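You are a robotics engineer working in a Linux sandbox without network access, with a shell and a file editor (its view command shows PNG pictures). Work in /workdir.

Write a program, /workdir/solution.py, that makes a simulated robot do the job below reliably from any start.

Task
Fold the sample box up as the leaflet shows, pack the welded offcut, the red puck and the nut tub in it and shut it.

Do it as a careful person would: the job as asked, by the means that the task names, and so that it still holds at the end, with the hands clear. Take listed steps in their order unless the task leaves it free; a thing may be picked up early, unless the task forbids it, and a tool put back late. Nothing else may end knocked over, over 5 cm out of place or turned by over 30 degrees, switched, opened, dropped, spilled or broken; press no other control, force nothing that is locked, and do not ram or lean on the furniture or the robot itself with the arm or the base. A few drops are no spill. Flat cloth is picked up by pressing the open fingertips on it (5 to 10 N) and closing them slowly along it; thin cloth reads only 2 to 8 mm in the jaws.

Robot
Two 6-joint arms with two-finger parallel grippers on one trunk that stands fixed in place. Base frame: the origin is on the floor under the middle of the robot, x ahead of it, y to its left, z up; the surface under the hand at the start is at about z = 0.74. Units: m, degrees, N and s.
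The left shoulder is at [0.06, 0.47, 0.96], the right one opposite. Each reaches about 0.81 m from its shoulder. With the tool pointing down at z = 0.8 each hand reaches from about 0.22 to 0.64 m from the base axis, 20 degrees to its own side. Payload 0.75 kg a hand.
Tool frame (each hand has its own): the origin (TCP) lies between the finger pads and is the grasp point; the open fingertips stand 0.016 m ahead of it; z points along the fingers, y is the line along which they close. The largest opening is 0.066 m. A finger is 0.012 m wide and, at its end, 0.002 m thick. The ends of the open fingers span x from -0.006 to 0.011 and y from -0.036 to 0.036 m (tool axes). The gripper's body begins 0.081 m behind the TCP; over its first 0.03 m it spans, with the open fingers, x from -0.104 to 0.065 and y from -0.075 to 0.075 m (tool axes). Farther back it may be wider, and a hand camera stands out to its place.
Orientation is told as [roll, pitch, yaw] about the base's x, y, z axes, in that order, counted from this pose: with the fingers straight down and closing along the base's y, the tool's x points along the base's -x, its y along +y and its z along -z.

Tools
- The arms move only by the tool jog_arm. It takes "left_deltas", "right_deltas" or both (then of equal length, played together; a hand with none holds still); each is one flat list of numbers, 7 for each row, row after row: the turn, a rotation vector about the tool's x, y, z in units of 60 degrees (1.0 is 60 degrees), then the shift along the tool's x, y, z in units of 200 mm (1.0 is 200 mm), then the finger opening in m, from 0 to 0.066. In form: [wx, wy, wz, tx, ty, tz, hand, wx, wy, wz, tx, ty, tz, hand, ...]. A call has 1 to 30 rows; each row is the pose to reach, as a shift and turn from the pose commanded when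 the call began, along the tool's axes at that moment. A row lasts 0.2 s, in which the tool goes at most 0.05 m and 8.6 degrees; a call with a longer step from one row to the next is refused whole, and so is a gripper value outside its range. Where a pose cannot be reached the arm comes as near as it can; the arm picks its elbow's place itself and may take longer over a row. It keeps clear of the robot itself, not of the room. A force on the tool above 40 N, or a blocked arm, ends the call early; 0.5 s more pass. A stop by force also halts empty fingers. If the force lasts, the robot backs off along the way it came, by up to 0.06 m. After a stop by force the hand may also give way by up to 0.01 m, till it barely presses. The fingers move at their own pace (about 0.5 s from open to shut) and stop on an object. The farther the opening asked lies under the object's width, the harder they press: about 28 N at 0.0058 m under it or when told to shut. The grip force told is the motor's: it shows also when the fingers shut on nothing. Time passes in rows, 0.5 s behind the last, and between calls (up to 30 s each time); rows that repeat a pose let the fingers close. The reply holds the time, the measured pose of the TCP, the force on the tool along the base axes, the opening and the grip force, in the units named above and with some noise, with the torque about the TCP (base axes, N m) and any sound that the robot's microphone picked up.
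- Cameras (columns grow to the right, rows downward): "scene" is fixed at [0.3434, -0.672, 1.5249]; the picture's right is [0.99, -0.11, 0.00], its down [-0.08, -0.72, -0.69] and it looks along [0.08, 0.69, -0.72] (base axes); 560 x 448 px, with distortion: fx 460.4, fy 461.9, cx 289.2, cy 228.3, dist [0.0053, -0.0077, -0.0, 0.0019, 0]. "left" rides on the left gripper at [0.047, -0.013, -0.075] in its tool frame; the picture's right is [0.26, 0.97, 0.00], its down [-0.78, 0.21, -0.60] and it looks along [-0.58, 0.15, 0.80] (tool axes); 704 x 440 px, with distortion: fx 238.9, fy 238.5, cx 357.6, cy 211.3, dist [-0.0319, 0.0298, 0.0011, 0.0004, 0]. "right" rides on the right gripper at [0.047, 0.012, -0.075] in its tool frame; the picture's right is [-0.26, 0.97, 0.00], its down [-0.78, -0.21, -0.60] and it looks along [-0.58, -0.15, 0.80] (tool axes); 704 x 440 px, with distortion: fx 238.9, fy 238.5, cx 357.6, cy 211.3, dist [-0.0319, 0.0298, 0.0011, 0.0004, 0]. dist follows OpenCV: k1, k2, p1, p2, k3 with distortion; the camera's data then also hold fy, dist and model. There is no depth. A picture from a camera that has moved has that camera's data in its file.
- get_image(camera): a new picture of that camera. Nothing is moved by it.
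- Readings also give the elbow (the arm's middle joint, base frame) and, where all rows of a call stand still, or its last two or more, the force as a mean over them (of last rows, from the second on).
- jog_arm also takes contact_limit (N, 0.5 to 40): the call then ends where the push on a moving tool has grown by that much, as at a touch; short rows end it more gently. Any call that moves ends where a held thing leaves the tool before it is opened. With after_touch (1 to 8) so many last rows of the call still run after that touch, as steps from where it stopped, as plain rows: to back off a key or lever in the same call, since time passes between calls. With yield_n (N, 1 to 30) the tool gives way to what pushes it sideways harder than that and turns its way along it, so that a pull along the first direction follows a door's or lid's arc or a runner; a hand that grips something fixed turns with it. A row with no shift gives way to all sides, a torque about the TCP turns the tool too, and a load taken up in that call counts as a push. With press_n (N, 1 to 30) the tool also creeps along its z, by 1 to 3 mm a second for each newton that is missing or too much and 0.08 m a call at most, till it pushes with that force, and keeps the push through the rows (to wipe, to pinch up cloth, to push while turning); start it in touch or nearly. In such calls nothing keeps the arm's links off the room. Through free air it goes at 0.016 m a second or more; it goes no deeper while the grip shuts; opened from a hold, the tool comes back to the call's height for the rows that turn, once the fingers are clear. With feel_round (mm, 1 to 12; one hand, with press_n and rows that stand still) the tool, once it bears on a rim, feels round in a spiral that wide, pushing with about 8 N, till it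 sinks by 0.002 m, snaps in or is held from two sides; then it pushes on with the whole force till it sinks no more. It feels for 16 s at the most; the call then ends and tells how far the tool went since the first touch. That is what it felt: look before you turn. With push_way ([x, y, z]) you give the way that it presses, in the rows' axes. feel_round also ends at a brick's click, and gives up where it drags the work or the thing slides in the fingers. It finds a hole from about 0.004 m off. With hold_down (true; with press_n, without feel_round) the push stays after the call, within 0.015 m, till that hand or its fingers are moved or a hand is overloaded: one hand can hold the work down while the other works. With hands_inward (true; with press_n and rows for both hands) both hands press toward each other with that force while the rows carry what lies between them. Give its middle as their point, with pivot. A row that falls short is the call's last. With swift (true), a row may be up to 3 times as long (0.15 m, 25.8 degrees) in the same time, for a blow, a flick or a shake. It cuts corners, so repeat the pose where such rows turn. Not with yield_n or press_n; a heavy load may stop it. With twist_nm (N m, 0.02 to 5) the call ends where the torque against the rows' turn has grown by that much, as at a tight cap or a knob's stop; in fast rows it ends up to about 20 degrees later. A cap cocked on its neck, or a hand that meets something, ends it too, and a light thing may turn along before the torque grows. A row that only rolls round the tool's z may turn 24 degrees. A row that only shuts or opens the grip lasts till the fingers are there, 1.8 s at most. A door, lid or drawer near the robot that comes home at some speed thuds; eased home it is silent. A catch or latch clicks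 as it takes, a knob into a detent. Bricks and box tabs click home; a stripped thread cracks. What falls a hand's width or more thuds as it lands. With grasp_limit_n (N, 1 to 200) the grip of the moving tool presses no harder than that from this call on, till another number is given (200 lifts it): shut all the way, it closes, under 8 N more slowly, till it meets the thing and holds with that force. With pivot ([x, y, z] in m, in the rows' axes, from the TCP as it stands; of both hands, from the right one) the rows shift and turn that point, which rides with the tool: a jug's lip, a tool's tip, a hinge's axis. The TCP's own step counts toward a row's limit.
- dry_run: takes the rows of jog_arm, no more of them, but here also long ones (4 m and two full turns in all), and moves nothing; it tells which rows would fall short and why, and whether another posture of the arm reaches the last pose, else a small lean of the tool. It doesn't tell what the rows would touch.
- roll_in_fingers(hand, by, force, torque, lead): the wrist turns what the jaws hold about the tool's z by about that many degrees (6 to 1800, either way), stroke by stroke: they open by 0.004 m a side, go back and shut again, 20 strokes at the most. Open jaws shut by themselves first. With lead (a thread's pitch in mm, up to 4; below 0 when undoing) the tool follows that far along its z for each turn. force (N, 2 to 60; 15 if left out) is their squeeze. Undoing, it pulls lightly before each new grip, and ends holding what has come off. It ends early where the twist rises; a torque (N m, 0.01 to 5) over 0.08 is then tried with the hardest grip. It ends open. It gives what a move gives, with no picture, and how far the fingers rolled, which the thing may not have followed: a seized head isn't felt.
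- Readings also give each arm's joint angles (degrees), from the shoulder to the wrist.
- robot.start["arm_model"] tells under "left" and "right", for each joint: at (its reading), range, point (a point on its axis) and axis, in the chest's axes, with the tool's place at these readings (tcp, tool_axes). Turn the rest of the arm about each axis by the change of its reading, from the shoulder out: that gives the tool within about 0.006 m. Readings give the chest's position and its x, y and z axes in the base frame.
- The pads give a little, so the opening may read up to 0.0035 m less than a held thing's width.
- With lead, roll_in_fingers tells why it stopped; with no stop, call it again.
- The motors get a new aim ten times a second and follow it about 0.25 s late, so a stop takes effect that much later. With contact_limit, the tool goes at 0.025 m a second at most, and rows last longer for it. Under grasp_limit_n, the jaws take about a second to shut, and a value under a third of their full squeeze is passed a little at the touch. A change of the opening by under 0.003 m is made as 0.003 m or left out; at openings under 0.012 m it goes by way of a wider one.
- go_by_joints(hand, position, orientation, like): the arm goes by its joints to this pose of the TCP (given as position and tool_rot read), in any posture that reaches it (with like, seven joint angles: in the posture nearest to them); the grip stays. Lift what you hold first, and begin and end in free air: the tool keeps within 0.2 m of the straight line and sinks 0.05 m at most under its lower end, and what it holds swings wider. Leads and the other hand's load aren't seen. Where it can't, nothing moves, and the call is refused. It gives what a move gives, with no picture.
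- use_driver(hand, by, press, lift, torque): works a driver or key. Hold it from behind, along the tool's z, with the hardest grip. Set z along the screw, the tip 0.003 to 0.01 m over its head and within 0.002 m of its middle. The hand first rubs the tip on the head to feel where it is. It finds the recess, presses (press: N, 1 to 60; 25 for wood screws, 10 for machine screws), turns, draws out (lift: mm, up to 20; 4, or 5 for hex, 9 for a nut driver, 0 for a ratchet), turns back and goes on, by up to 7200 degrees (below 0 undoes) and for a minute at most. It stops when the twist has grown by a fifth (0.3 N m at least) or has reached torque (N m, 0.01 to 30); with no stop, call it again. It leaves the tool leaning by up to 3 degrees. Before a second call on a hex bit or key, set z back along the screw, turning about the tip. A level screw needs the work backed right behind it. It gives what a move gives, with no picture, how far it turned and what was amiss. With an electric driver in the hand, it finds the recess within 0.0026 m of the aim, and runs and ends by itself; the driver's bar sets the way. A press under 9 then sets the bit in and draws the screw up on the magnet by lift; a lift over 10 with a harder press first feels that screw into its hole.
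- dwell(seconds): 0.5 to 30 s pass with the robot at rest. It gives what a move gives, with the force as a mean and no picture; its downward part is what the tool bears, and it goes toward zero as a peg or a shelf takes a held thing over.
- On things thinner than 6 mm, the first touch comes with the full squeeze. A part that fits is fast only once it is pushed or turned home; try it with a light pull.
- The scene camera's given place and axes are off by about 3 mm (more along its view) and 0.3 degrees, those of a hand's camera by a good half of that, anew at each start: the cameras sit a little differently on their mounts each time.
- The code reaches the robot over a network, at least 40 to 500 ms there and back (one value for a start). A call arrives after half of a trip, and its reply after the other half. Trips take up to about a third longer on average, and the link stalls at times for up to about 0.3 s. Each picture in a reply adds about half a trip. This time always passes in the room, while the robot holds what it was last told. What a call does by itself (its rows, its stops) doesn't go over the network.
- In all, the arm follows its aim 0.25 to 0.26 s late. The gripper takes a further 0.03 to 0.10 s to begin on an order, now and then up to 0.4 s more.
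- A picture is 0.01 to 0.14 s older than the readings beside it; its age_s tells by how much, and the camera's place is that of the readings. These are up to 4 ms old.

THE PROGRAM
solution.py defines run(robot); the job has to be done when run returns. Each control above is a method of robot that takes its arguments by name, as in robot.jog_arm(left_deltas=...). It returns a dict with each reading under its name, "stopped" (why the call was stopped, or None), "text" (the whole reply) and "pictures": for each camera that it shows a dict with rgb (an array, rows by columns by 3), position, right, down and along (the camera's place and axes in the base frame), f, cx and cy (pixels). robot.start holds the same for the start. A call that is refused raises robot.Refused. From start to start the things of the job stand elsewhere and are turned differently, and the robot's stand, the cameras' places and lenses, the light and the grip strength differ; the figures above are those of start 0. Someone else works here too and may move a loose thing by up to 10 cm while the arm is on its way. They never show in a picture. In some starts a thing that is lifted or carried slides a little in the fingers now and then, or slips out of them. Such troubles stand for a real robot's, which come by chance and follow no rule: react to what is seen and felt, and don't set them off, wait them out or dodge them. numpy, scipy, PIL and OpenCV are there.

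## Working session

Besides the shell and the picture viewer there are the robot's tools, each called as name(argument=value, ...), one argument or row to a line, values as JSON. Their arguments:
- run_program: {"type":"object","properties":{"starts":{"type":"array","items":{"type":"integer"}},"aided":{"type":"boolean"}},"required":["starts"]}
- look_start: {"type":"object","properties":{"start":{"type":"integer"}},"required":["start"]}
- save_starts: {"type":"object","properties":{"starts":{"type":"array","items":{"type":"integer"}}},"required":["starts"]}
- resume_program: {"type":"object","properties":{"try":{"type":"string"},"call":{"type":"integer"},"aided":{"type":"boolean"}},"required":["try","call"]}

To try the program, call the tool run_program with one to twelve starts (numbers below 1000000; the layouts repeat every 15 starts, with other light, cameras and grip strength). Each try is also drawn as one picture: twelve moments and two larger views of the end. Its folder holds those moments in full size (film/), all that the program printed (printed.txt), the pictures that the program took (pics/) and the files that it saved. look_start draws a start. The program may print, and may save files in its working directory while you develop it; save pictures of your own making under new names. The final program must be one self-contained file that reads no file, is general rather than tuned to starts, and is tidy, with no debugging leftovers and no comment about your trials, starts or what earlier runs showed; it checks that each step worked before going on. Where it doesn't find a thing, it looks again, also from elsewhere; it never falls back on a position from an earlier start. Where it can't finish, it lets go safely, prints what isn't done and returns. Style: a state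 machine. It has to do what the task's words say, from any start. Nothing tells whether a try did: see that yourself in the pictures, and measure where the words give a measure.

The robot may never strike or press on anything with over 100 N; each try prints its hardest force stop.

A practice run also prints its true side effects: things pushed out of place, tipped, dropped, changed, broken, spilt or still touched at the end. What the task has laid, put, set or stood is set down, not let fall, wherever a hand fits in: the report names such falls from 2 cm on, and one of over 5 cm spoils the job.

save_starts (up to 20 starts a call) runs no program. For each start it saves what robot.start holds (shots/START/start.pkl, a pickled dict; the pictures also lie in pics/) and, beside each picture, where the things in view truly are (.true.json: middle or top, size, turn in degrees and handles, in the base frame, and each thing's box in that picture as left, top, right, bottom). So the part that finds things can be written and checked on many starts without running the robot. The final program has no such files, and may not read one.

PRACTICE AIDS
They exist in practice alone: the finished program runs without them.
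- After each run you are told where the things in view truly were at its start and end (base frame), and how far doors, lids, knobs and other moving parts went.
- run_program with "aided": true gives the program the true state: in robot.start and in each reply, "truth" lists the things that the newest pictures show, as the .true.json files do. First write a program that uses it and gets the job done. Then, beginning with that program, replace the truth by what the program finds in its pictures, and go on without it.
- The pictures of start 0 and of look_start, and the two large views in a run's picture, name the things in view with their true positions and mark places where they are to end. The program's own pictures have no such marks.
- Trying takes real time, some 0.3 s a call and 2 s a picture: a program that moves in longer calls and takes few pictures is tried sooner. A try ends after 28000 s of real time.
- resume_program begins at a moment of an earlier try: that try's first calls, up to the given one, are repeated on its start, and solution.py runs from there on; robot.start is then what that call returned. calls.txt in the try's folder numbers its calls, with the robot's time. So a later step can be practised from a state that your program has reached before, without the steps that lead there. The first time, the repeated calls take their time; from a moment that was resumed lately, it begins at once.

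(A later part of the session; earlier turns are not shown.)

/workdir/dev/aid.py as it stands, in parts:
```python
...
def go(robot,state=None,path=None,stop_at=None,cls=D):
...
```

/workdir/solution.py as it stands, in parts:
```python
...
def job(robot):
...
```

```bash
        def aim(spot, turn, roll, lean, opening):
            R = tool_axes(axes @ (X * side * cos(turn) - Y * sin(turn)), -side * lean, roll, flip)
            return touch(self.belief.to_world(spot[0] + X * side * 42), R, opening, -flip, normal=axes @ spot[1])

        def strip(front, least_top=0, least_inner=0):
            return strip_point(front, max(top, least_top), max(inner, least_inner))
        lift = [aim(floor_point(98, 3), 0, 0, 30, 0), aim(floor_point(73, 4), 0, 0, 30, 0)] \
            + [aim(strip(front), 0, 0, lean, 0) for front, lean in ((20, 30), (35, 30), (50, 28), (65, 26), (80, 24), (90, 22))]
        over = [aim(strip(91, angle, 12), 0, roll, lean, opening) for angle, roll, lean, opening in (
            (3, 6, 16, 30), (18, 13, 10, OPEN), (33, 20, 5, OPEN), (48, 25, 2, OPEN), (60, 25, 2, OPEN), (62, 25, 2, 48), (78, 18, 4, 45), (91, 10, 6, 43))]
        across = [aim(strip_point(90, 90, 14), turn, 10, 6 + (end_lean - 6) * turn / 90, opening)
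                  for turn, opening in ((0, OPEN), (30, OPEN), (60, OPEN), (90, OPEN), (90, 40))]
        down = [aim(floor_point(beyond, height), 90, roll, end_lean, opening) for beyond, height, roll, opening in (
            (-28, 27, 8, 34), (-25, 21, 5, 30), (-23, 16, 3, 27), (-22, 11, 0, 26), (-22, 5, 0, 26), (-3.5, 5, 0, 0))]
        return [lift[:1], lift[1:3], lift[3:5], lift[5:]] + [[aim] for aim in over + across + down]

    def plan_roll(self, side):
        for hand, flip, end_lean in itertools.product(HANDS, (1, -1), (10, 0, -10, -20, -30)):
            aims = sum(self.roll_path(side, flip, end_lean), [])
            roll = self.room(hand, aims), 0.2 * abs(end_lean)
            if roll[0] > 0:
                taken = np.r_[self.box_points({('side', -side): 90}), swept(aims[::2])]
                for hold in self.plan_hold(other(hand), ('side', -side), taken)[:2]:
                    yield paired(roll, hold, (hand, flip, end_lean, hold[2]))

    def roll_front(self, side, home):
        hand, flip, end_lean, hold = self.prepare(lambda: self.plan_roll(side), home, 'roll the front wall')
        self.park(hand)
        self.hold(other(hand), ('side', -side), hold)
        self.travel({hand: within_reach(hand, self.roll_path(side, flip, end_lean)[0][0].but(Z * 40))})
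        self.look(hand)
        first, *strokes = self.roll_path(side, flip, end_lean)
        self.reach({hand: first[0]}, within=2, step=15)
        for stroke in strokes:
            self.shove({hand: stroke}, step=9)
            self.report('roll', hand)  # dev
        self.move({hand: [self.aim(hand).but(opening=30)]}, stay=2)
        self.let_up(hand, 55)
        self.let_go(other(hand))
        self.expect_wall(75, 104, 4)
        self.belief.loosen(3, 2)
        self.look(hand, other(hand))
        self.report('rolled', None, True)  # dev

    def expect_wall(self, top, inner, spread):
        for name in ('front', ('side', 1), ('side', -1), ('front ear', 1), ('front ear', -1)):
            self.belief.expect(name, 89, spread / 2)
        self.belief.expect('top', top, spread)
        self.belief.expect('inner', inner, spread)

    def plan_seat(self, x):
        point, obstacles = self.belief.to_world(vec(x, -54, 42)), self.box_points(without='front')
        for hand, lean, roll, flip in itertools.product(HANDS, range(-30, 31, 10), (8, 16), (1, -1)):
            aim = touch(point, tool_axes(self.belief.axes @ -Y, lean, roll, flip), 0, push=-Z * HOLD)
            yield self.room(hand, [aim, aim.but(Z * 45)], obstacles), 0.4 * abs(lean) + 0.5 * roll, (hand, aim)

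    def seat_tabs(self, x):
        """Press on the top of the double wall, so that its tabs go into their slots."""
        hand, aim = self.choose(self.plan_seat(x), 'press the tabs in')
        self.park(other(hand))
        self.press(hand, aim)
        self.move({hand: [self.aim(hand)]}, stay=2)
        self.let_up(hand, 45)
        self.belief.loosen(2, 1)
        self.look(hand)
E
cat > lid.py <<'E'
from steps import *

# ---------------------------------------------------------------- the lid

LID_TORQUE = 140.0   # N mm that keep the lid's crease bending
LID_GRIP = 68.0      # how far from its crease the lid is pushed down


class Closer(Folder):
    """One hand pushes the lid over from behind; the other holds the box by the double wall, and then guides the flap in."""

    def lid_stations(self):
        back, lid = self.angle('back'), self.angle('lid')
        return [(back, lid, 30)] + [(back + (90 - back) * k, lid + max(15 - lid, 0) * k, 0) for k in np.linspace(0, 1, 6)]

    def raising_path(self, R, x, stations):
        """Closed fingers push the lid's end with their side while it leans out, and then its face with their tip."""
        behind = self.belief.axes[:, 1]
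        side = unit(behind - R[:, 2] * (behind @ R[:, 2]))
        aims = []
        for back, lid, gap in stations:
            axes, shift = place_panels({'back': back, 'lid': lid}, self.belief.origin, self.belief.axes)['lid']
            if axes[:, 2] @ R[:, 2] < 0.4:
                aims.append(Aim.tip(axes @ vec(x, 204, 0) + shift + R[:, 2] * 16 + side * 10 + behind * gap, R, 0))
            else:
                aims.append(touch(axes @ vec(x, 190, -gap) + shift, R, 0, normal=-axes[:, 2]))
        return aims

    def on_lid(self, R, x, lid, grip=LID_GRIP, more=0.0):
        """Closed fingers bend the lid to an angle, pushing a little more downward than square to it."""
        axes, shift = place_panels({'back': 90, 'lid': lid}, self.belief.origin, self.belief.axes)['lid']
        tilt = max(90 - lid - 18, 0)
        way = self.belief.axes @ vec(0, -sin(tilt), -cos(tilt))
        push = way * LID_TORQUE / grip / (way @ axes[:, 2]) - Z * more
        return touch(axes @ vec(x, 96 + grip, 0) + shift, R, 0, push=push, normal=-axes[:, 2])

    def guide(self, R, x, y, z, force=0.0):
        """Closed fingers with their inner side at y and their end at z, pushing toward the back."""
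        point, behind = self.belief.to_world(vec(x, y, z)), self.belief.axes[:, 1]
        aim = touch(point, R, 0, normal=-behind, push=behind * force)
        return aim.but(Z * (touch(point, R, 0).p - aim.p)[2])

    def anchor(self, R, x):
        return touch(self.belief.to_world(vec(x, -55, 40)), R, 0, push=self.belief.axes @ vec(0, 1.5, -17))

    def plan_lid(self):
        behind, stations, obstacles = self.belief.axes[:, 1], self.lid_stations(), self.box_points()
        for hand, x in itertools.product(HANDS, (0, -25, 25)):
            guides = ranked((self.room(other(hand), [self.anchor(G, x), self.guide(G, x, -90, 56), self.guide(G, x, -45, 43)]), 0.3 * abs(lean), G)
                            for lean in range(-20, 21, 10) for flip in (1, -1) for G in [tool_axes(-behind, lean, 24, flip)])
            for lean, roll, flip in itertools.product(range(-30, 31, 10), (32, 38), (1, -1)) if guides else ():
                R = tool_axes(behind, lean, roll, flip)
                path, closing = self.raising_path(R, x, stations[::2]), [self.on_lid(R, x, lid) for lid in (45, 64, 82)]
                push = min(self.room(hand, path[:1], obstacles), self.room(hand, path + closing)), 0.2 * abs(lean) + 0.1 * abs(x)
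                for room, cost, G in guides[:3] if push[0] > 0 else ():
                    gap = gap_between(swept(closing[1:]), hand_spheres(self.guide(G, x, -45, 43)))
                    yield paired(push, (min(room, 2 * gap), cost), (hand, x, R, G))

    def push_back_up(self, hand, x, R, G):
        """Hold the box, and push the lid until the back wall stands upright. Returns the way that the pushing hand took."""
        self.park(hand)
        self.press(other(hand), self.anchor(G, x))
        self.travel({hand: within_reach(hand, self.raising_path(R, x, self.lid_stations())[0].but(Z * 35))})
        self.look(hand)
        path = self.raising_path(R, x, self.lid_stations())
        self.reach({hand: path[0]}, within=3)
        self.move({hand: path[1:]}, step=10, stay=1)
        self.report('back up', HANDS)  # dev
        return path

    def raise_back(self, plan):
        hand = plan[0]
        path = self.push_back_up(*plan)
        self.move({hand: [*path[:2:-1], within_reach(hand, path[3].but(Z * 45 + self.belief.axes[:, 1] * 20))]}, step=15, free=True)
        self.let_up(other(hand), 50)
        self.belief.loosen(3, 2)
        self.belief.doubt(5, ['lid'])
        self.absorb([self.view(other(hand)), self.view(hand)], 'back', range(20, 60, 8))
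        self.report('back rests', None, True)  # dev

    def shut_lid(self, hand, x, R, G):
        belief, guide = self.belief, other(hand)
        rest = max(self.angle('lid'), 15)
        self.push_back_up(hand, x, R, G)
        self.move({hand: [self.on_lid(R, x, rest, 85)] + [self.on_lid(R, x, lid) for lid in np.linspace(rest + 5, 46, 4)]}, step=8)
        self.report('lid over', HANDS)  # dev
        self.let_up(guide)
        off = [self.aim(guide).but(belief.axes @ way) for way in (vec(0, -15, 4), vec(0, -35, 10))]
        self.move({guide: off + [self.guide(G, x, -92, 56)]}, step=15, free=True)
        self.move({hand: [self.on_lid(R, x, lid) for lid in (55, 65)]}, step=6, stay=1)
        belief.expect('back', 90, 1.5)
        belief.loosen(3, 1.5)
        self.absorb([self.view(guide)], 'lid', (50, 58, 66))
        self.report('lid low', HANDS, True)  # dev
        self.reach({guide: self.guide(G, x, -74, 55)}, step=8)
        for y, z, force, lid in ((-60, 51, 1.3, 65), (-47, 49, 2.6, 65), (-46, 41.5, 2.6, 68), (-47, 41.5, 2.6, 76), (-48, 41.5, 2.0, 83)):
            self.move({guide: [self.guide(G, x, y, z, force)], hand: [self.on_lid(R, x, lid, more=force * (lid - 55) / 10)]}, step=4, stay=1)
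            self.report(f'flap {y, lid}', HANDS)  # dev
            self.show('back', 'lid', 'flap')  # dev
        self.move({guide: [self.guide(G, x, -62, 47), self.guide(G, x, -92, 60)]}, free=True)
        belief.expect('flap', 93, 4)
        belief.loosen(3, 1.5)
        self.absorb([self.view(guide)], 'lid', (68, 74, 80, 86))
        self.report('flap in', HANDS, True)  # dev
        if self.angle('lid') < 76:
            raise Trouble('the flap has not gone in')
        self.move({hand: [self.on_lid(R, x, 91, more=4), self.on_lid(R, x, 91, more=12)]}, step=4, stay=2)
        self.report('home', hand)  # dev
        self.let_up(hand, 70)
        belief.expect('back', 87, 2)
        belief.expect('lid', 92, 3)
        belief.expect('flap', 87, 1)


# ---------------------------------------------------------------- picking things up and setting them down

GRASP = 12.0      # the squeeze with which a thing is held


def heading(angle):
    return vec(cos(angle), sin(angle), 0)


def grasp(item, pose, across, lean, opening):
    """The aim that holds an item at a pose, with the fingers closing at an angle to its length."""
    return Aim.tip(pose[:3] + Z * item.height / 2, tool_axes(heading(pose[3] + across), lean), opening)


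def route_poses(start, goal, vias, height):
    """Poses of a carried thing, from over one pose by way of some points to over another."""
    corners = np.array([start[:2], *vias, goal[:2]])
    gone = np.r_[0, np.cumsum(np.linalg.norm(np.diff(corners, axis=0), axis=1) + 1e-6)]
    turn = wrap(goal[3] - start[3])
    marks = np.union1d(gone, np.linspace(0, gone[-1], int(max(gone[-1] / 35, abs(turn) / 12)) + 2))
    return [vec(np.interp(mark, gone, corners[:, 0]), np.interp(mark, gone, corners[:, 1]), TABLE + height, start[3] + turn * mark / gone[-1])
            for mark in marks]


class Packer(Closer):
    """Carries the things to pack, upright and low."""

    def plan_transfer(self, item, goal, turns):
        """The ways to take an item to a pose, at which the fingers close across it at one of some turns to that pose."""
        start, obstacles = self.whereabouts(item), self.box_points()
        if item.seat is not None:
            obstacles = obstacles[gaps(obstacles, item.spheres(start)) > -10]
        gape = OPEN if item.seat is None else item.width + 14
        takes = np.arange(0, 360, 30) + goal[3] if item.round else start[3] + vec(0, 180)
        for hand, lean in itertools.product(HANDS, (0, -10, 10, -20, 20, -30, 30)):
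            def room_at(pose, opening):
                aim = grasp(item, pose, 90, lean, opening)
                return self.room(hand, [aim, aim.but(Z * 55)], obstacles), inverse(hand, aim.p, aim.R)[5], pose
            picks = [pick for pick in (room_at(vec(*start[:3], angle), gape) for angle in takes) if pick[0] > 0]
            puts = [put for put in (room_at(goal + vec(0, 0, 0, turn), item.width + 10) for turn in turns) if put[0] > 0] if picks else []
            for pick, put in itertools.product(picks, puts):
                if abs(pick[1] - put[1]) < 170:
                    cost = 0.3 * abs(lean) + 0.04 * abs(pick[1] - put[1]) + 0.2 * abs(wrap(2 * (put[2][3] - goal[3])))
                    yield min(pick[0], put[0]), cost, (hand, lean, gape, pick[2], put[2])

    def find_route(self, item, hand, lean, start, goal):
        """The lowest way over the table on which the item and the hand pass everything."""
        card = self.card_points()
        packed = [thing.spheres(self.in_box(thing.seat)) for thing in self.items if thing.seat is not None and thing is not item]
        obstacles = np.concatenate([card, *packed, self.surroundings])
        detours = [[]] + [[self.belief.to_world(vec(x * side, y, 0))[:2] for x, y in points] for side in (1, -1)
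                          for points in ([(125, 70)], [(135, 190), (125, 50)], [(135, 270), (135, 100)])]
        for height, vias in itertools.product((14, 36, 50, 70, 100, 135, 170), detours):
            poses = route_poses(start, goal, vias, height)
            if all(self.table.margin(pose) > 5 for pose in poses[1:-1]) \
                    and gap_between(np.concatenate([item.spheres(pose) for pose in poses]), obstacles) > 7 \
                    and self.room(hand, (grasp(item, pose, 90, lean, item.width) for pose in poses), obstacles) > 0:
                return poses
        raise Trouble(f'no way to carry the {item.name}')

    def sight(self, item, hand, pose):
        """Where a hand's camera shows an item that should be near a pose."""
        view = self.view(hand)
        found, sure = item.fit(view, pose)
        self.saw_item(view, item, found, sure)  # dev
        if sure < 1.1:
            raise Trouble(f'the {item.name} is not where it was')
        self.note(item, found)
        return vec(*found[:3], pose[3] + (0 if item.round else wrap(2 * (found[3] - pose[3])) / 2))

    def pick_up(self, item, hand, lean, gape, pose):
        self.park(other(hand))
        self.travel({hand: within_reach(hand, grasp(item, pose, 90, lean, gape).but(Z * 70))})
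        pose = self.sight(item, hand, pose)
        self.reach({hand: grasp(item, pose, 90, lean, gape).but(Z * 28)}, within=2.5)
        pose = self.sight(item, hand, pose)
        self.reach({hand: grasp(item, pose, 90, lean, gape)}, within=2, step=12)
        self.move({hand: [grasp(item, pose, 90, lean, item.width - 8)]}, stay=6, grasp_limit_n=GRASP)
        self.report('grasped', hand)  # dev
        if abs(self.arms[hand].opening - item.width + 1) > 5:
            raise Trouble(f'the fingers did not close on the {item.name}')
        return pose

    def slippage(self, item, hand, lean, pose):
        """How far an item that should be held at a pose has shifted in the fingers."""
        if self.arms[hand].opening < item.width - 6:
            raise Trouble(f'the {item.name} has slipped out')
        view = self.view(hand)
        held = pose + np.r_[self.actual(hand).p - grasp(item, pose, 90, lean, 0).p, 0]
        steps = 3 * np.array([np.r_[heading(pose[3]), 0], np.r_[Z, 0]])
        found, quality = match(view, evidence(view, item.colour), item.solids, [held], steps)
        self.saw_item(view, item, found, quality / item.sure, held)  # dev
        return (found - held)[:3].clip(-10, 10) * (quality > item.sure)

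    def transfer(self, item, plan):
        """Take an item to where a plan has it go; the place moves along with the box, if a look corrects that."""
        hand, lean, gape, start, goal = plan
        self.find_route(item, hand, lean, start, goal)
        start = self.pick_up(item, hand, lean, gape, start)
        shut, before = item.width - 8, self.belief.copy()
        try:
            route = self.find_route(item, hand, lean, start, goal)
            item.pose = item.seat = None
            self.move({hand: [grasp(item, pose, 90, lean, shut) for pose in route]}, step=18, turn=5, stay=1, free=True)
            if np.linalg.norm(before.to_box(goal[:3])) < 100:
                self.look(hand)
                goal = vec(*self.belief.to_world(before.to_box(goal[:3])), goal[3] + self.belief.x[5] - before.x[5])
            aim = grasp(item, goal, 90, lean, shut).but(-self.slippage(item, hand, lean, route[-1]))
            self.reach({hand: aim.but(Z * min(route[-1][2] - goal[2], 30))}, within=2, step=12)
            self.reach({hand: aim.but(Z * 5)}, step=8)
            self.move({hand: [aim.but(push=-Z * 3)]}, step=3, stay=1)
        finally:
            self.set_down(item, hand)
        self.report('set down', hand)  # dev
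        self.belief.loosen(1, 1)
        self.sight(item, hand, goal)

    def set_down(self, item, hand):
        """Lower a held item until it stands, let go, and draw the fingers up."""
        height = self.actual(hand).fingertip()[2] - item.height / 2 - TABLE
        if height > 12 and self.arms[hand].opening > item.width - 6:
            with contextlib.suppress(Trouble):
                self.move({hand: [self.aim(hand).but(-Z * height)]}, step=8, contact_limit=8)
        self.move({hand: [self.aim(hand).but(opening=item.width + 9, push=NO_PUSH)]}, stay=2, grasp_limit_n=200)
        self.let_up(hand, 55)
E
cat > job.py <<'E'
from lid import *

# ---------------------------------------------------------------- the job

# Where each step has the box lie (x, y, heading) when its lid points to the left; else they are mirrored.
HOMES = {'far side': (405, -45, 28), 'near side': (416, -29, -13), 'far ear': (400, 0, 12), 'front': (410, -20, -15),
         'roll': (415, 12, 8), 'back ears': (410, 0, 0), 'flap': (405, -40, 25), 'back': (410, -25, -8), 'lid': (410, -20, -22)}
# Where the offcut goes in the box, and the two places for the round things.
OFFCUT_SEAT, ROUND_SEATS = (-45, -8), ((6, 21), (48, -7))
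# Hands' places (x, y to their own side, z) and backward pitches from which the table is looked over.
LOOKOUTS = (((290, 170, 1090), (8, 25)), ((340, 330, 1060), (0, 22)), ((400, 130, 1040), (0, 30)))
MOST_SETBACKS = 6


class Job(Packer):
    """The state machine. Each state does what is still missing of its part and returns the next state."""

    def __init__(self, robot):
        super().__init__(robot)
        self.near = self.far = 0       # the sides of the box toward the robot and away from it
        self.creased = set()           # the creases that have been broken
        self.interrupted = None        # the state to go back to after a recovery

    def run(self):
        state = 'survey'
        while state:
            self.enter(state)  # dev
            try:
                following = getattr(self, state)()
                self.setbacks *= state == 'recover'
            except Trouble as trouble:
                print(f'{state}: {trouble}')
                self.setbacks += 1
                if state != 'recover':
                    self.interrupted = state
                following = 'recover' if self.setbacks <= MOST_SETBACKS else 'give_up'
            state = following

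    def home(self, step):
        x, y, angle = HOMES[step]
        return vec(x, y, angle) if self.near < 0 else vec(x, -y, 180 - angle)

    # ---- looking round

    def overview(self, place, pitches):
        views = []
        for pitch in pitches:
            self.travel({hand: Aim(vec(*place) * [1, np.sign(SHOULDER[hand][1]), 1], rot(Y * pitch) @ FINGERS_DOWN, OPEN) for hand in HANDS})
            views += [self.view(hand) for hand in HANDS]
        self.park(*HANDS)
        return [self.view('scene')] + views

    def find_everything(self):
        """Look the table over, from more places if need be, until the box and all items are found."""
        views, box_found, missing = [], False, self.items
        for place, pitches in LOOKOUTS:
            views += self.overview(place, pitches)
            box_found = box_found or self.find_box(views[-5:])
            if box_found:
                self.table = self.table or Table(views)
                missing = self.find_items(views, missing)
                if not missing:
                    break
        if not box_found:
            raise Trouble('the box is not to be seen')
        self.take_stock()
        self.report_items()  # dev
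        return views, missing

    def survey(self):
        self.find_everything()
        self.near = -1 if cos(self.belief.x[5]) > 0 else 1
        self.far = -self.near
        self.report('survey', None, True)  # dev
        return 'clear_table'

    def recover(self):
        self.withdraw()
        if self.table:
            self.belief.doubt(5)
            self.find_creases(self.find_everything()[0][:5])
            self.report('recovered', None, True)  # dev
        return self.interrupted

    def give_up(self):
        with contextlib.suppress(Trouble):
            self.withdraw()
        print(f'Not done: {self.interrupted.replace("_", " ")}, and what follows it.')

    # ---- making room

    def work_area(self):
        """Points of the card at all places where the blank is going to lie."""
        points = []
        for place in [*self.slide_path(self.home('far side')), *map(self.home, HOMES)]:
            with self.imagining(place):
                points.append(self.card_points()[::2])
        return np.concatenate(points)

    def move_aside(self, item, area):
        """Set an item down on the nearest spot that is well out of the way."""
        self.take_stock(but=item)
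        spots = sorted(block(range(260, 620, 20), range(-460, 461, 20), [TABLE]), key=lambda spot: np.linalg.norm(spot - item.pose[:3]))
        for spot in spots:
            goal = vec(*spot, item.pose[3])
            if self.table.is_free(spot, 45) and gap_between(item.spheres(goal), area) > 28 and gap_between(item.spheres(goal), self.surroundings) > 35:
                options = ranked(self.plan_transfer(item, goal, range(0, 360, 45)))
                if options and options[0][0] > AMPLE:
                    self.transfer(item, self.choose(options, f'move the {item.name}'))
                    break
        self.take_stock()

    def clear_table(self):
        area = self.work_area()
        for item in self.items:
            if item.pose is not None and gap_between(item.spheres(item.pose), area) < 10:
                self.move_aside(item, area)
        return 'raise_handle'

    # ---- folding

    def raise_handle(self):
        """Fold an ear up, by which the flat blank can be moved."""
        if not self.handles():
            ears = [(end, side) for side in (self.near, self.far) for end in ('front ear', 'back ear')]
            options = [(room, cost + 10 * rank, ear) for rank, ear in enumerate(ears) for room, cost, _ in self.plan_straddle(ear)]
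            self.straddle(self.choose(options, 'fold an ear'), 140, 55, None)
        return 'raise_sides'

    def crease(self, name, angle, home):
        if name not in self.creased and self.angle(name) < 20:
            self.bend(name, angle + 3 * min(self.setbacks, 3), home)
        self.creased.add(name)

    def fold_up(self, name, goal, enough, home):
        """Fold a broken crease until it stays; if it does not come up, it will be broken again."""
        if self.angle(name) < enough:
            self.creased.discard(name)
            self.straddle(name, goal, enough, home)
            self.creased.add(name)

    def raise_sides(self):
        for side, home in ((self.far, self.home('far side')), (self.near, self.home('near side'))):
            wall = 'side', side
            if self.angle(wall) >= 64:
                continue
            if not any(wall not in chain(handle) for handle in self.handles()):
                self.straddle(('front ear', -side), 140, 55, home)
            self.crease(wall, 51, home)
            self.crease(('wing', side), 53, home)
            for ear in (('front ear', side), ('back ear', side)):
                if self.angle(ear) > 25:
                    self.fold_up(wall, 90, 38, home)
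                    self.turn_ear(ear, -45, home)
            self.fold_up(wall, 150, 67, home)
        return 'fold_front_ears'

    def fold_ear(self, ear, end, enough, home):
        for _ in range(3):
            if self.angle(ear) >= enough:
                return
            self.turn_ear(ear, end, home)
        if self.angle(ear) < enough:
            raise Trouble(f'the {kind(ear)} does not stay in')

    def fold_front_ears(self):
        self.fold_ear(('front ear', self.near), 150, 62, self.home('near side'))
        self.fold_ear(('front ear', self.far), 150, 62, self.home('far ear'))
        self.clicks = 0
        return 'roll_front_wall'

    def roll_front_wall(self):
        if self.angle('front') < 80 or self.angle('top') + self.angle('inner') < 160:
            self.crease('front', 52, self.home('front'))
            self.roll_front(self.near, self.home('roll'))
        for x in (20, -35, 50):
            if self.clicks < 2:
                self.seat_tabs(x * self.near)
        if self.clicks < 2:
            raise Trouble('the tabs have not clicked in')
        self.expect_wall(81, 98, 1.5)
        self.report('tabs', None, True)  # dev
        return 'fold_back_ears'

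    def fold_back_ears(self):
        for side in (self.near, self.far):
            self.fold_ear(('back ear', side), 180, 72, self.home('back ears'))
        return 'fold_lid_flaps'

    def fold_lid_flaps(self):
        for name, goal, enough, home in ((('wing', self.near), 176, 86, 'back ears'), (('wing', self.far), 176, 86, 'flap'), ('flap', 96, 48, 'flap')):
            self.crease(name, 45 if name == 'flap' else 53, self.home(home))
            self.fold_up(name, goal, enough, self.home(home))
        return 'raise_back_wall'

    def raise_back_wall(self):
        if self.angle('back') < 14:
            self.bend('back', 60, self.home('back'))
        if self.angle('back') < 33:
            self.raise_back(self.prepare(self.plan_lid, self.home('lid'), 'raise the back wall'))
        return 'pack'

    # ---- packing and shutting

    def seatings(self):
        """The ways to arrange the items in the box that leave those in it where they are."""
        for mirror, order in itertools.product((1, -1), (1, -1)):
            seats = [vec(x * mirror, y, CARD, 0) for x, y in (OFFCUT_SEAT, *ROUND_SEATS[::order])]
            yield sum(np.linalg.norm((item.seat - seat)[:2]) for item, seat in zip(self.items, seats) if item.seat is not None), seats

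    def is_packed(self, item):
        if item.seat is None:
            return False
        points = posed(np.concatenate(item.solids), item.seat)
        return abs(points[:, 0]).max() < 74 and -40 < points[:, 1].min() and points[:, 1].max() < 48

    def plan_seat_item(self, item, seat):
        self.take_stock(but=item)
        return ranked(self.plan_transfer(item, self.in_box(seat), (0, 180, 15, -15, 165, 195) if item.round else (0, 180)))

    def plan_packing(self):
        """The arrangements for which each item that is still to be packed can be brought in by one hand."""
        least = min(misfit for misfit, _ in self.seatings())
        for misfit, seats in self.seatings():
            if misfit <= least + 1:
                bests = [(self.plan_seat_item(item, seat) or [(0, 0)])[0] for item, seat in zip(self.items, seats)
                         if not self.is_packed(item) and self.whereabouts(item) is not None]
                self.take_stock()
                yield min((best[0] for best in bests), default=30), sum(best[1] for best in bests) / 3, seats

    def pack(self):
        if not all(map(self.is_packed, self.items)):
            seats = self.prepare(self.plan_packing, self.home('lid'), 'pack the box')
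            for item, seat in zip(self.items, seats):
                if self.whereabouts(item) is None:
                    raise Trouble(f'the {item.name} is not to be seen')
                if not self.is_packed(item):
                    self.transfer(item, self.choose(self.plan_seat_item(item, seat), f'pack the {item.name}'))
                    self.take_stock()
                    self.report_items()  # dev
                    if not self.is_packed(item):
                        raise Trouble(f'the {item.name} does not lie well')
        return 'shut'

    def shut(self):
        if self.angle('lid') < 86:
            self.shut_lid(*self.prepare(self.plan_lid, self.home('lid'), 'shut the lid'))
        return 'check'

    def check(self):
        self.park(*HANDS)
        self.call('dwell', seconds=3)
        self.belief.loosen(3, 2)
        self.absorb(self.overview(*LOOKOUTS[0]), 'lid', (35, 50, 65, 78, 92))
        self.report('final', None, True)  # dev
        if self.angle('lid') < 86:
            return 'shut'
        print('The box is folded, packed and shut.')


def run(robot):
    Job(robot).run()
E
cat > aid.py <<'E'
import os,pickle,re,sys,time
from job import *
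np.set_printoptions(precision=1,suppress=True,linewidth=220,legacy='1.25')
KNOWN=set(['stopped','text','time','chest position','chest axes','truth','pictures','arm_model','taken','stops so far'])
TRUE={'front':'front wall','top':'wall top','inner':'inner wall','back':'back wall','lid':'lid','flap':'lid flap'}
for s,n in ((1,'right'),(-1,'left')):
    TRUE['side',s]=n+' side'; TRUE['front ear',s]=n+' front ear'; TRUE['back ear',s]=n+' back ear'; TRUE['wing',s]=n+' lid wing'
def short(k): return k if isinstance(k,str) else ''.join(w[0] for w in k[0].split()).upper()+'+-'[k[1]<0]
def I(v): return '['+' '.join(str(int(round(float(a)))) for a in v)+']'
def draw(belief,view,path):
    im=view.rgb.astype(np.uint8)[...,::-1].copy(); belief.seat(view)
    idx,px,n,_,oc=belief.edges(view,np.zeros((6,STATE_SIZE)))
    for p,o in zip(px,oc): cv2.circle(im,tuple(int(v) for v in np.round(p*4)),3,(255,0,0) if o else (0,255,255),-1,cv2.LINE_AA,2)
    cv2.imwrite(path,im)
class Dev:
    """mixin: logging, truth, saved shots, resume"""
    n=0; T={}; now=0; stop_at=None
    def call(self,control,**kw):
        r=super().call(control,**kw); self.n+=1; self.now=r.get('time',self.now)
        if r.get('truth'): self.T={**self.T,**{t['name'].replace('sample box ',''):t for t in r['truth']}}
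        ex={k:v for k,v in r.items() if k not in KNOWN and not k.startswith(('left_','right_')) and 'joints allow' not in k}
        if ex or r.get('stopped'): print('   !!',self.n,str(r.get('stopped') or ex)[:150])
        return r
    def view(self,camera):
        v=super().view(camera); v.n=self.n; return v
    def dump(self,views,name,**more):
        for v in views: v.rgb=v.rgb.astype(np.uint8)
        pickle.dump(dict(views=views,belief=self.belief,truth=self.T,**more),open(name,'wb'))
        for v in views: v.rgb=v.rgb.astype(np.float32)
    def saw(self,views,trial,shares):
        if len(shares)>1 and shares[0]<1: print('   look',self.n,*[f'{s:.2f}' for s in shares])
        for v in views: draw(trial,v,f'look_{v.n:03d}.jpg')
        A=self.true_angles()
        if len(shares)>1 or any(abs(trial.angle(k)-a)>8 for k,a in A.items()): self.dump(views,f'look_{self.n:03d}.pkl')
    def saw_item(self,view,item,pose,sure,held=None):
        im=view.rgb.astype(np.uint8)[...,::-1].copy(); m=silhouette(view,item.solids,pose)
        cv2.drawContours(im,cv2.findContours(m,cv2.RETR_LIST,cv2.CHAIN_APPROX_NONE)[0],-1,(255,0,255)); cv2.imwrite(f'look_{view.n:03d}i.jpg',im)
        self.dump([view],f'item_{self.n:03d}.pkl',item=item.name,pose=pose,held=held)
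        t=self.T.get(item.name); e=I(pose[:3]+Z*item.height/2-1000*np.array(t['centre'])) if t else ''
        print('   item',self.n,item.name[-4:],f'{sure:.1f}',e,'' if held is None else 'slip'+I((pose-held)[:3]))
    def true_angles(self): return {k:self.T[v]['now'] for k,v in TRUE.items() if v in self.T}
    def tell(self,what,room,cost,plan):
        B=self.belief
        def txt(p):
            if isinstance(p,Aim): return I(B.to_box(p.fingertip()))+I(p.R[:,2]@B.axes*10)
            if isinstance(p,Straddle): return f'{p.hand[0]} {I(p.spot[:2])} {p.lean} {p.flip}'
            if isinstance(p,np.ndarray): return I(p[:,2]@B.axes*10) if p.ndim==2 else I(p) if len(p)<5 else ''
            if isinstance(p,(tuple,list)): return ' '.join(map(txt,p))
            return str(p).replace('left','l').replace('right','r')
        print(f'  > {what} room {room:.0f}:',txt(plan))
    def report(self,tag='',hand=None,est=False):
        A=self.true_angles(); P=self.__dict__.setdefault('told',{}); s=''
        for k,a in A.items():
            e=self.belief.angle(k); off=est and abs(e-a)>5
            if abs(a-P.get(k,0))>2.9 or off: s+=f' {short(k)}={a:.0f}'+(f'({e:.0f})' if off else ''); P[k]=a
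        if not A and est:
            for k,e in self.belief.angles.items():
                if abs(e-P.get(k,0))>4: s+=f' {short(k)}~{e:.0f}'; P[k]=e
        t=self.T.get('sample box')
        if t:
            c=np.r_[1000*np.array(t['centre']),t['yaw']]
            if abs(c-P.get('box',0)).max()>4: s+=f" box{I(c)}"; P['box']=c
            d=self.belief.x[PLACE]-c[[0,1,3]]; d[2]=wrap(d[2])
            if est and abs(d).max()>9: s+=f' OFF{I(d)}'
        for h in ([hand] if isinstance(hand,str) else hand or []):
            a=self.actual(h); m=self.aim(h)
            s+=f' |{h[0]} e{I((a.p-m.p)@self.belief.axes)} o{a.opening:.0f}'
        print(f'[{self.n}] {tag}:{s}')
    def report_items(self):
        o=[]
        for it in self.items:
            p=self.whereabouts(it); t=self.T.get(it.name)
            o.append(it.name[-4:]+' '+('?' if p is None else I(p[[0,1,3]]) if it.seat is None else 'in'+I(it.seat[[0,1,3]]))+(f" e{I(p[:2]-1000*np.array(t['centre'][:2]))}" if t and p is not None else ''))
        print('   items',*o)
    def show(self,*names,hands=HANDS):
        A=self.true_angles(); B=self.belief
        print('      ',' '.join(f"{short(k)}={A[k]:.1f}" for k in names if k in A),*[I(B.to_box(self.actual(h).fingertip())) for h in hands])
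    def enter(self,state):
        print(f'== {state} n={self.n} t={self.now:.0f} cpu={time.process_time():.0f}',flush=True); self.save(state)
        if state==self.stop_at: raise StopIteration
    def save(self,state=''):
        pickle.dump({k:v for k,v in self.__dict__.items() if k not in ('robot','stop_at')},open(f'state_{self.n:03d}.pkl','wb'))
    def load(self,path): self.__dict__.update(pickle.load(open('/workdir/runs/'+path,'rb')))
class D(Dev,Job): pass
def go(robot,state=None,path=None,stop_at=None,cls=D):
    try:
        if path: b=cls.__new__(cls); b.robot=robot; b.load(path)
        else: b=cls(robot)
        b.stop_at=stop_at
        if state:
            name='survey'; b.survey=lambda:(b.__dict__.pop('survey'),state)[1]; b.enter=lambda s:b.__dict__.pop('enter')
        b.run()
    except StopIteration: pass
    except Exception:
        import traceback; print(traceback.format_exc()[-1100:])
    print(' '*3000)
E
cat > ../w.sh <<'E'
#!/bin/bash
# write a dev solution.py: ./w.sh "args of go after robot"
cat > /workdir/solution.py <<X
import sys; sys.path.insert(0,'/workdir/dev')
from aid import *
def run(robot): go(robot,$1)
X
E
chmod +x ../w.sh
cat > mock.py <<'E'
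"""kinematic stand-in: no physics; the belief's expectations are taken as true"""
import sys,pickle,time,json; sys.path.insert(0,'/workdir/dev')
from aid import *
class R0:
    class Refused(Exception): pass
    def __init__(s,k): s.start=pickle.load(open(f'/workdir/shots/{k}/start.pkl','rb'))
class M(D):
    t=0; rows=0
    def call(self,control,**kw):
        self.n+=1
        if control=='jog_arm':
            self.now+=0.9+0.2*max(len(v)//7 for k,v in kw.items() if k.endswith('deltas'))
            for a in self.arms.values(): a.q=a.resting.copy(); a.opening=max(a.aimed_opening,1.8) if not 31<a.aimed_opening<35 else a.aimed_opening+7
            g=gap_between(*[hand_spheres(self.actual(h)) for h in HANDS])
            if g<3: print('!! hands gap',round(g),self.n)
        return {'stopped':None}
    def view(self,c): self.now+=.3
    def absorb(self,views,name=None,guesses=()):
        if name:
            g=list(guesses); v={'front ear':-6 if g[0]<0 else 74,'back ear':-6 if g[0]<0 else 92}.get(kind(name)) if len(g) in (5,7) and g[1]-g[0]==14 else None
            self.belief.expect(name,v if v is not None else {'back':44,'lid':min(max(g),92)}.get(name,max(g)-5),1)
    def seat_tabs(self,x): D.seat_tabs(self,x); self.clicks=2
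    def sight(self,item,hand,pose): self.note(item,pose); return pose
    def slippage(self,*a): return np.zeros(3)
    def report(self,*a,**k): pass
    def show(self,*a,**k): pass
    def save(self,*a): pass
    def enter(self,state):
        if state=='recover': print('   FAIL'); raise StopIteration
        if self.loud: D.enter(self,state)
    def report_items(self): pass
    def tell(self,what,room,cost,plan):
        if self.loud: D.tell(self,what,room,cost,plan)
        else:
            P=self.__dict__.setdefault('seen',[None]); at=I(self.belief.x[PLACE])
            if what!='move the box': print((f' @{at}' if at!=P[0] else ''),what.replace(' the ','_').replace(' ',''),f'{room:.0f}',end=';'); P[0]=at
            elif room<10: print(f' carry {room:.0f}',end=';')
    def find_everything(self):
        k=self.k; self.overview(*LOOKOUTS[0])
        self.belief.reset(PLACE,np.load('/workdir/dev/true_start_pose.npy')[k],[3,3,1])
        st=self.robot.start; V=[View(st['pictures'][c]) for c in ('scene',*HANDS)]
        self.table=Table(V); T={}
        for c in ('scene',*HANDS): T.update({t['name']:t for t in json.load(open(f'/workdir/shots/{k}/pics/000_{c}.true.json'))['things']})
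        for it in self.items:
            t=T.get(it.name,dict(centre=[.4,.31],yaw=0)); it.pose=vec(*(1000*np.array(t['centre'][:2])),TABLE,t['yaw'])
        self.take_stock(); print(k,'edge',[round(400-self.table.margin((400,y))) for y in (-100,100)],'leaf',round(self.table.leaflet[:,0,0].min()),end=' ')
if __name__=='__main__':
    ks=[int(a) for a in sys.argv[1:]]
    for k in ks:
        M.k=k; M.loud=len(ks)==1; t=time.process_time(); b=M(R0(k))
        try: b.run()
        except StopIteration: pass
        print(f'   t={b.now:.0f} n={b.n} cpu={time.process_time()-t:.0f}')
E
python3 mock.py 13
```

```text
== survey n=0 t=0 cpu=1
13 edge [285, 285] leaf 685 == clear_table n=3 t=10 cpu=1
  > move the red puck room 59: r 0 66.0 [405 -230 740 94] [380 -260 740 94]
== raise_handle n=13 t=28 cpu=1
  > fold an ear room 6: front ear -1
  > fold the front ear room 6: l [-98 -56] -10 -1
== raise_sides n=56 t=145 cpu=2
  > move the box room 29: r [-102 -56 6][0 0 -10]
  > bend the side room 15: r [-102 -57 8][2 4 -9]  1.0 [91 35 5][0 -4 -9]
  > move the box room 29: r [-102 -56 6][0 0 -10]
  > bend the wing room 13: r [-102 -56 9][6 0 -8]  1.0 [86 160 3][0 0 -10]
  > move the box room 29: r [-102 -56 6][0 0 -10]
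  > fold the side room 29: l [84 35] 32 1
  > move the box room 8: l [84 35 9][0 -6 -8]
  > move the box room 20: r [84 -35 8][0 5 -9]
  > bend the side room 25: r [84 -35 8][0 3 -9]  0.7 [-91 35 5][1 -4 -9]
  > bend the wing room 25: r [84 -35 8][0 3 -9]  0.7 [-86 160 4][2 -1 -10]
  > fold the side room 4: r [-84 0] 10 1
  > turn the front ear room 30: r 0 [-84 35 9][0 -6 -8]
  > fold the side room 4: r [-84 0] 10 1
== fold_front_ears n=195 t=531 cpu=8
  > turn the front ear room 24: r 0 [-84 35 9][0 -6 -8]
  > move the box room 33: r [-84 -35 6][0 0 -10]
  > turn the front ear room 19: r 24 [84 35 8][0 -5 -9]
== roll_front_wall n=230 t=616 cpu=9
  > move the box room 31: r [-84 -35 6][0 0 -10]
  > bend the front room 26: l [-84 35 10][0 -8 -6]  1.0 [0 -66 6][-2 5 -8]
  > move the box room 29: l [-84 35 6][0 0 -10]
  > roll the front wall room 23: r 1 -20 [84 35 8][0 -5 -9]
  > press the tabs in room 32: r [-20 -54 42][0 1 -10]
== fold_back_ears n=294 t=769 cpu=11
  > turn the back ear room 10: r 30 [50 -22 5][1 -4 -9]
  > move the box room 30: l [-84 35 6][0 0 -10]
  > turn the back ear room 14: l 18 [-50 -22 4][2 1 -10]
== fold_lid_flaps n=327 t=856 cpu=13
  > move the box room 28: l [-84 35 6][0 0 -10]
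  > fold the wing room 28: l [-80 160] -10 1
  > move the box room 28: r [-84 -35 6][0 0 -10]
  > fold the wing room 38: l [80 160] 0 1
  > bend the flap room 30: r [-84 0 8][0 5 -9]  0.8 [0 211 4][0 -2 -10]
  > fold the flap room 10: l [0 204] 0 -1
== raise_back_wall n=397 t=1056 cpu=16
  > move the box room 29: r [-84 -35 6][0 0 -10]
  > bend the back room 24: l [-80 160 9][0 -6 -8]  1.0 [40 14 5][2 3 -9]
  > move the box room 28: r [-84 -35 6][0 0 -10]
  > raise the back wall room 30: l 0 [2 -6 -8] [0 4 -9]
== pack n=431 t=1156 cpu=18
  > move the box room 36: r [-84 0 8][0 3 -9]
  > pack the box room 13: [-45 -8 3 0] [48 -7 3 0] [6 21 3 0]
  > pack the welded offcut room 13: r 0 66.0 [452 -307 740 140] [380 -11 743 158]
  > pack the red puck room 15: r 20 66.0 [380 -260 740 8] [467 -44 743 -7]
  > pack the nut tub room 26: l -30 66.0 [454 294 740 218] [438 -3 743 158]
== shut n=470 t=1255 cpu=21
  > shut the lid room 30: l 0 [3 -5 -8] [0 4 -9]
== check n=491 t=1308 cpu=22
The box is folded, packed and shut.
   t=1322 n=496 cpu=21
```

```bash
cd /workdir/dev
(python3 mock.py 0 1 2 3 4 5 6 > /tmp/a.txt &  python3 mock.py 7 8 9 10 11 12 13 14 > /tmp/b.txt; wait); cat /tmp/a.txt /tmp/b.txt | sed 's/fold_/f/g; s/bend_/b/g; s/turn_/t/g; s/frontear/FE/g; s/backear/BE/g; s/The box is folded, packed and shut.//; s/pack_//g;s/press_tabsin/tabs/; s/roll_frontwall/roll/; s/raise_backwall/raise/; s/weldedoffcut/off/g; s/redpuck/puck/g; s/nuttub/tub/g; s/shut_lid/shut/;s/foldanear [0-9]*;//'
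```

```text
0 edge [268, 279] leaf 730  @[497 87 167] move_puck 50;  fBE 28; @[390 45 162] bside 7;raise_sides: no room to bend the wing
   FAIL
   t=182 n=67 cpu=8
1 edge [364, 221] leaf 420  @[441 147 34] move_off 17; move_tub 20;  fFE 7; @[390 -45 18] bside 15; @[390 -70 28] bwing 11; @[390 -45 28] fside 28; carry 8; @[416 -29 -13] bside 25; bwing 25; fside 22; tFE 30; fside 22; tFE 24; @[400 0 12] tFE 19; @[410 -20 -15] bfront 26; @[415 12 8] roll 23; tabs 32; tBE 10; @[410 0 0] tBE 14; fwing 31; @[405 -40 25] fwing 38; bflap 30; fflap 10; @[410 -25 -8] bback 24; @[410 -20 -22] raise 30; box 12; off 17; puck 14; tub 12; shut 30;
   t=1290 n=489 cpu=19
2 edge [217, 215] leaf 245  @[377 57 161] move_puck 58;raise_handle: no room to fold an ear
   FAIL
   t=27 n=13 cpu=0
3 edge [225, 225] leaf 570  @[378 -15 -14]  fFE 0; @[390 -45 18] bside 15; @[420 -45 18] bwing 13; @[405 -45 28] fside 29; carry 8; @[416 -29 -13] bside 25; bwing 25; fside 26; tFE 30; fside 26; tFE 24; @[400 0 12] tFE 19; @[410 -20 -15] bfront 26; @[415 12 8] roll 23; tabs 32; tBE 10; @[410 0 0] tBE 14; fwing 31; @[405 -40 25] fwing 38; bflap 30; fflap 10; @[410 -25 -8] bback 24; @[410 -20 -22] raise 30; @[425 -20 -22] box 13; off 13; puck 15; tub 26; shut 30;
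   t=1286 n=479 cpu=19
4 edge [330, 330] leaf 690  @[493 40 152]  fFE 24; @[390 45 142] bside 14; @[420 45 162] bwing 13; @[405 45 152] fside 29; carry 4; @[431 29 193] bside 20; bwing 20; @[446 29 203] fside 13; @[416 29 193] tFE 14; @[446 29 203] fside 13; @[416 29 193] tFE 14; @[400 0 168] tFE 19; @[410 20 195] bfront 26; @[415 -12 172] roll 23; tabs 32; tBE 10; @[410 0 180] tBE 14; @[425 0 190] fwing 11; @[405 40 155] fwing 38; bflap 26; @[405 40 165] fflap 9; @[410 25 188] bback 24; @[410 20 202] raise 30; @[395 20 202] box 15; off 20; puck 30; tub 15; shut 30;
   t=1382 n=518 cpu=24
5 edge [280, 280] leaf 640  @[440 95 -36] move_off 60;  fFE 23; @[390 -45 18] bside 15; @[420 -45 18] bwing 13; @[405 -45 28] fside 29; carry 8; @[416 -29 -13] bside 25; bwing 25; fside 14; tFE 30; fside 14; tFE 24; @[400 0 12] tFE 19; @[410 -20 -15] bfront 26; @[415 12 8] roll 23; tabs 32; tBE 10; @[410 0 0] tBE 14; fwing 20; @[405 -40 25] fwing 38; bflap 30; fflap 10; @[410 -25 -8] bback 24; @[410 -20 -22] raise 30; @[425 -20 -22] box 13; off 13; puck 15; tub 26; shut 30;
   t=1305 n=490 cpu=21
6 edge [285, 287] leaf 695  @[429 -58 32]  fFE 24; @[390 -45 18] bside 15; @[420 -45 18] bwing 13; @[405 -45 28] fside 29; carry 8; @[416 -29 -13] bside 25; bwing 25; fside 2; tFE 30; fside 2; tFE 24; @[400 0 12] tFE 19; @[410 -20 -15] bfront 26; @[415 12 8] roll 23; tabs 32; tBE 10; @[410 0 0] tBE 14; @[425 0 0] fwing 28; @[405 -40 25] fwing 38; bflap 30; fflap 10; @[410 -25 -8] bback 24; @[410 -20 -22] raise 30; @[425 -20 -22] box 13; off 13; puck 15; tub 26; shut 30;
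   t=1290 n=484 cpu=20
7 edge [281, 280] leaf 310  @[460 15 -164] move_puck 36;clear_table: no way to carry the red puck
   FAIL
   t=10 n=3 cpu=0
8 edge [214, 218] leaf 625  @[421 -52 -138] move_off 19;  fFE 37; @[390 45 -218] bside 14; @[420 45 -198] bwing 13; @[405 45 -208] fside 29; carry 8; @[416 29 -167] bside 25; bwing 25; fside 26; tFE 30; fside 26; tFE 24; @[400 0 -192] tFE 19; @[410 20 -165] bfront 26; @[415 -12 -188] roll 23; tabs 32; tBE 10; @[410 0 -180] tBE 14; fwing 30; @[405 40 -205] fwing 38; bflap 30; fflap 10; @[410 25 -172] bback 24; @[410 20 -158] raise 30; @[410 20 -168] box 12; off 12; puck 25; tub 15; @[410 20 -158] shut 30;
   t=1319 n=495 cpu=20
9 edge [280, 283] leaf 315  @[453 92 -162] move_off 55;  fBE 6;raise_sides: no room to bend the side
   FAIL
   t=133 n=49 cpu=1
10 edge [235, 235] leaf 615  @[404 152 -160] move_off 55;  fFE 18; @[390 45 -218] bside 14; @[420 45 -198] bwing 13; @[405 45 -208] fside 29; carry 8; @[416 29 -167] bside 25; bwing 25; fside 26; tFE 30; fside 26; tFE 24; @[400 0 -192] tFE 19; @[410 20 -165] bfront 26; @[415 -12 -188] roll 23; tabs 32; tBE 10; @[410 0 -180] tBE 14; fwing 30; @[405 40 -205] fwing 38; bflap 30; fflap 10; @[410 25 -172] bback 24; @[410 20 -158] raise 30; box 13; off 20; puck 27; tub 13; shut 30;
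   t=1274 n=481 cpu=17
11 edge [194, 193] leaf 615  @[407 -3 -168] move_off 18;  fFE 12; @[390 45 -218] bside 14; @[420 45 -198] bwing 13; @[405 45 -208] fside 29; carry 8; @[416 29 -167] bside 25; bwing 25; fside 26; tFE 30; fside 26; tFE 24; @[400 0 -192] tFE 19; @[410 20 -165] bfront 26; @[415 -12 -188] roll 23; tabs 32; tBE 10; @[410 0 -180] tBE 14; fwing 30; @[405 40 -205] fwing 38; bflap 30; fflap 10; @[410 25 -172] bback 24; @[410 20 -158] raise 30; @[395 45 -148] box 5; off 5; puck 25; tub 22; @[410 20 -158] shut 30;
   t=1314 n=494 cpu=34
12 edge [235, 236] leaf 670  @[412 74 -138] move_puck 55;  fFE 14; @[390 45 -218] bside 14; @[420 45 -198] bwing 13; @[405 45 -208] fside 29; carry 8; @[416 29 -167] bside 25; bwing 25; fside 26; tFE 30; fside 26; tFE 24; @[400 0 -192] tFE 19; @[410 20 -165] bfront 26; @[415 -12 -188] roll 23; tabs 32; tBE 10; @[410 0 -180] tBE 14; fwing 30; @[405 40 -205] fwing 38; bflap 30; fflap 10; @[410 25 -172] bback 24; @[410 20 -158] raise 30; @[395 20 -158] box 15; off 20; puck 30; tub 15; shut 30;
   t=1301 n=489 cpu=21
13 edge [285, 285] leaf 685  @[418 -5 -11] move_puck 59;  fFE 6; @[390 -45 18] bside 15; @[420 -45 18] bwing 13; @[405 -45 28] fside 29; carry 8; @[416 -29 -13] bside 25; bwing 25; fside 4; tFE 30; fside 4; tFE 24; @[400 0 12] tFE 19; @[410 -20 -15] bfront 26; @[415 12 8] roll 23; tabs 32; tBE 10; @[410 0 0] tBE 14; @[425 0 0] fwing 28; @[405 -40 25] fwing 38; bflap 30; fflap 10; @[410 -25 -8] bback 24; @[410 -20 -22] raise 30; @[425 -20 -22] box 13; off 13; puck 15; tub 26; shut 30;
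   t=1322 n=496 cpu=21
14 edge [275, 272] leaf 615  @[405 -40 -19]  fBE 6; @[390 -45 18] bside 7;raise_sides: no room to bend the wing
   FAIL
   t=155 n=56 cpu=8
```

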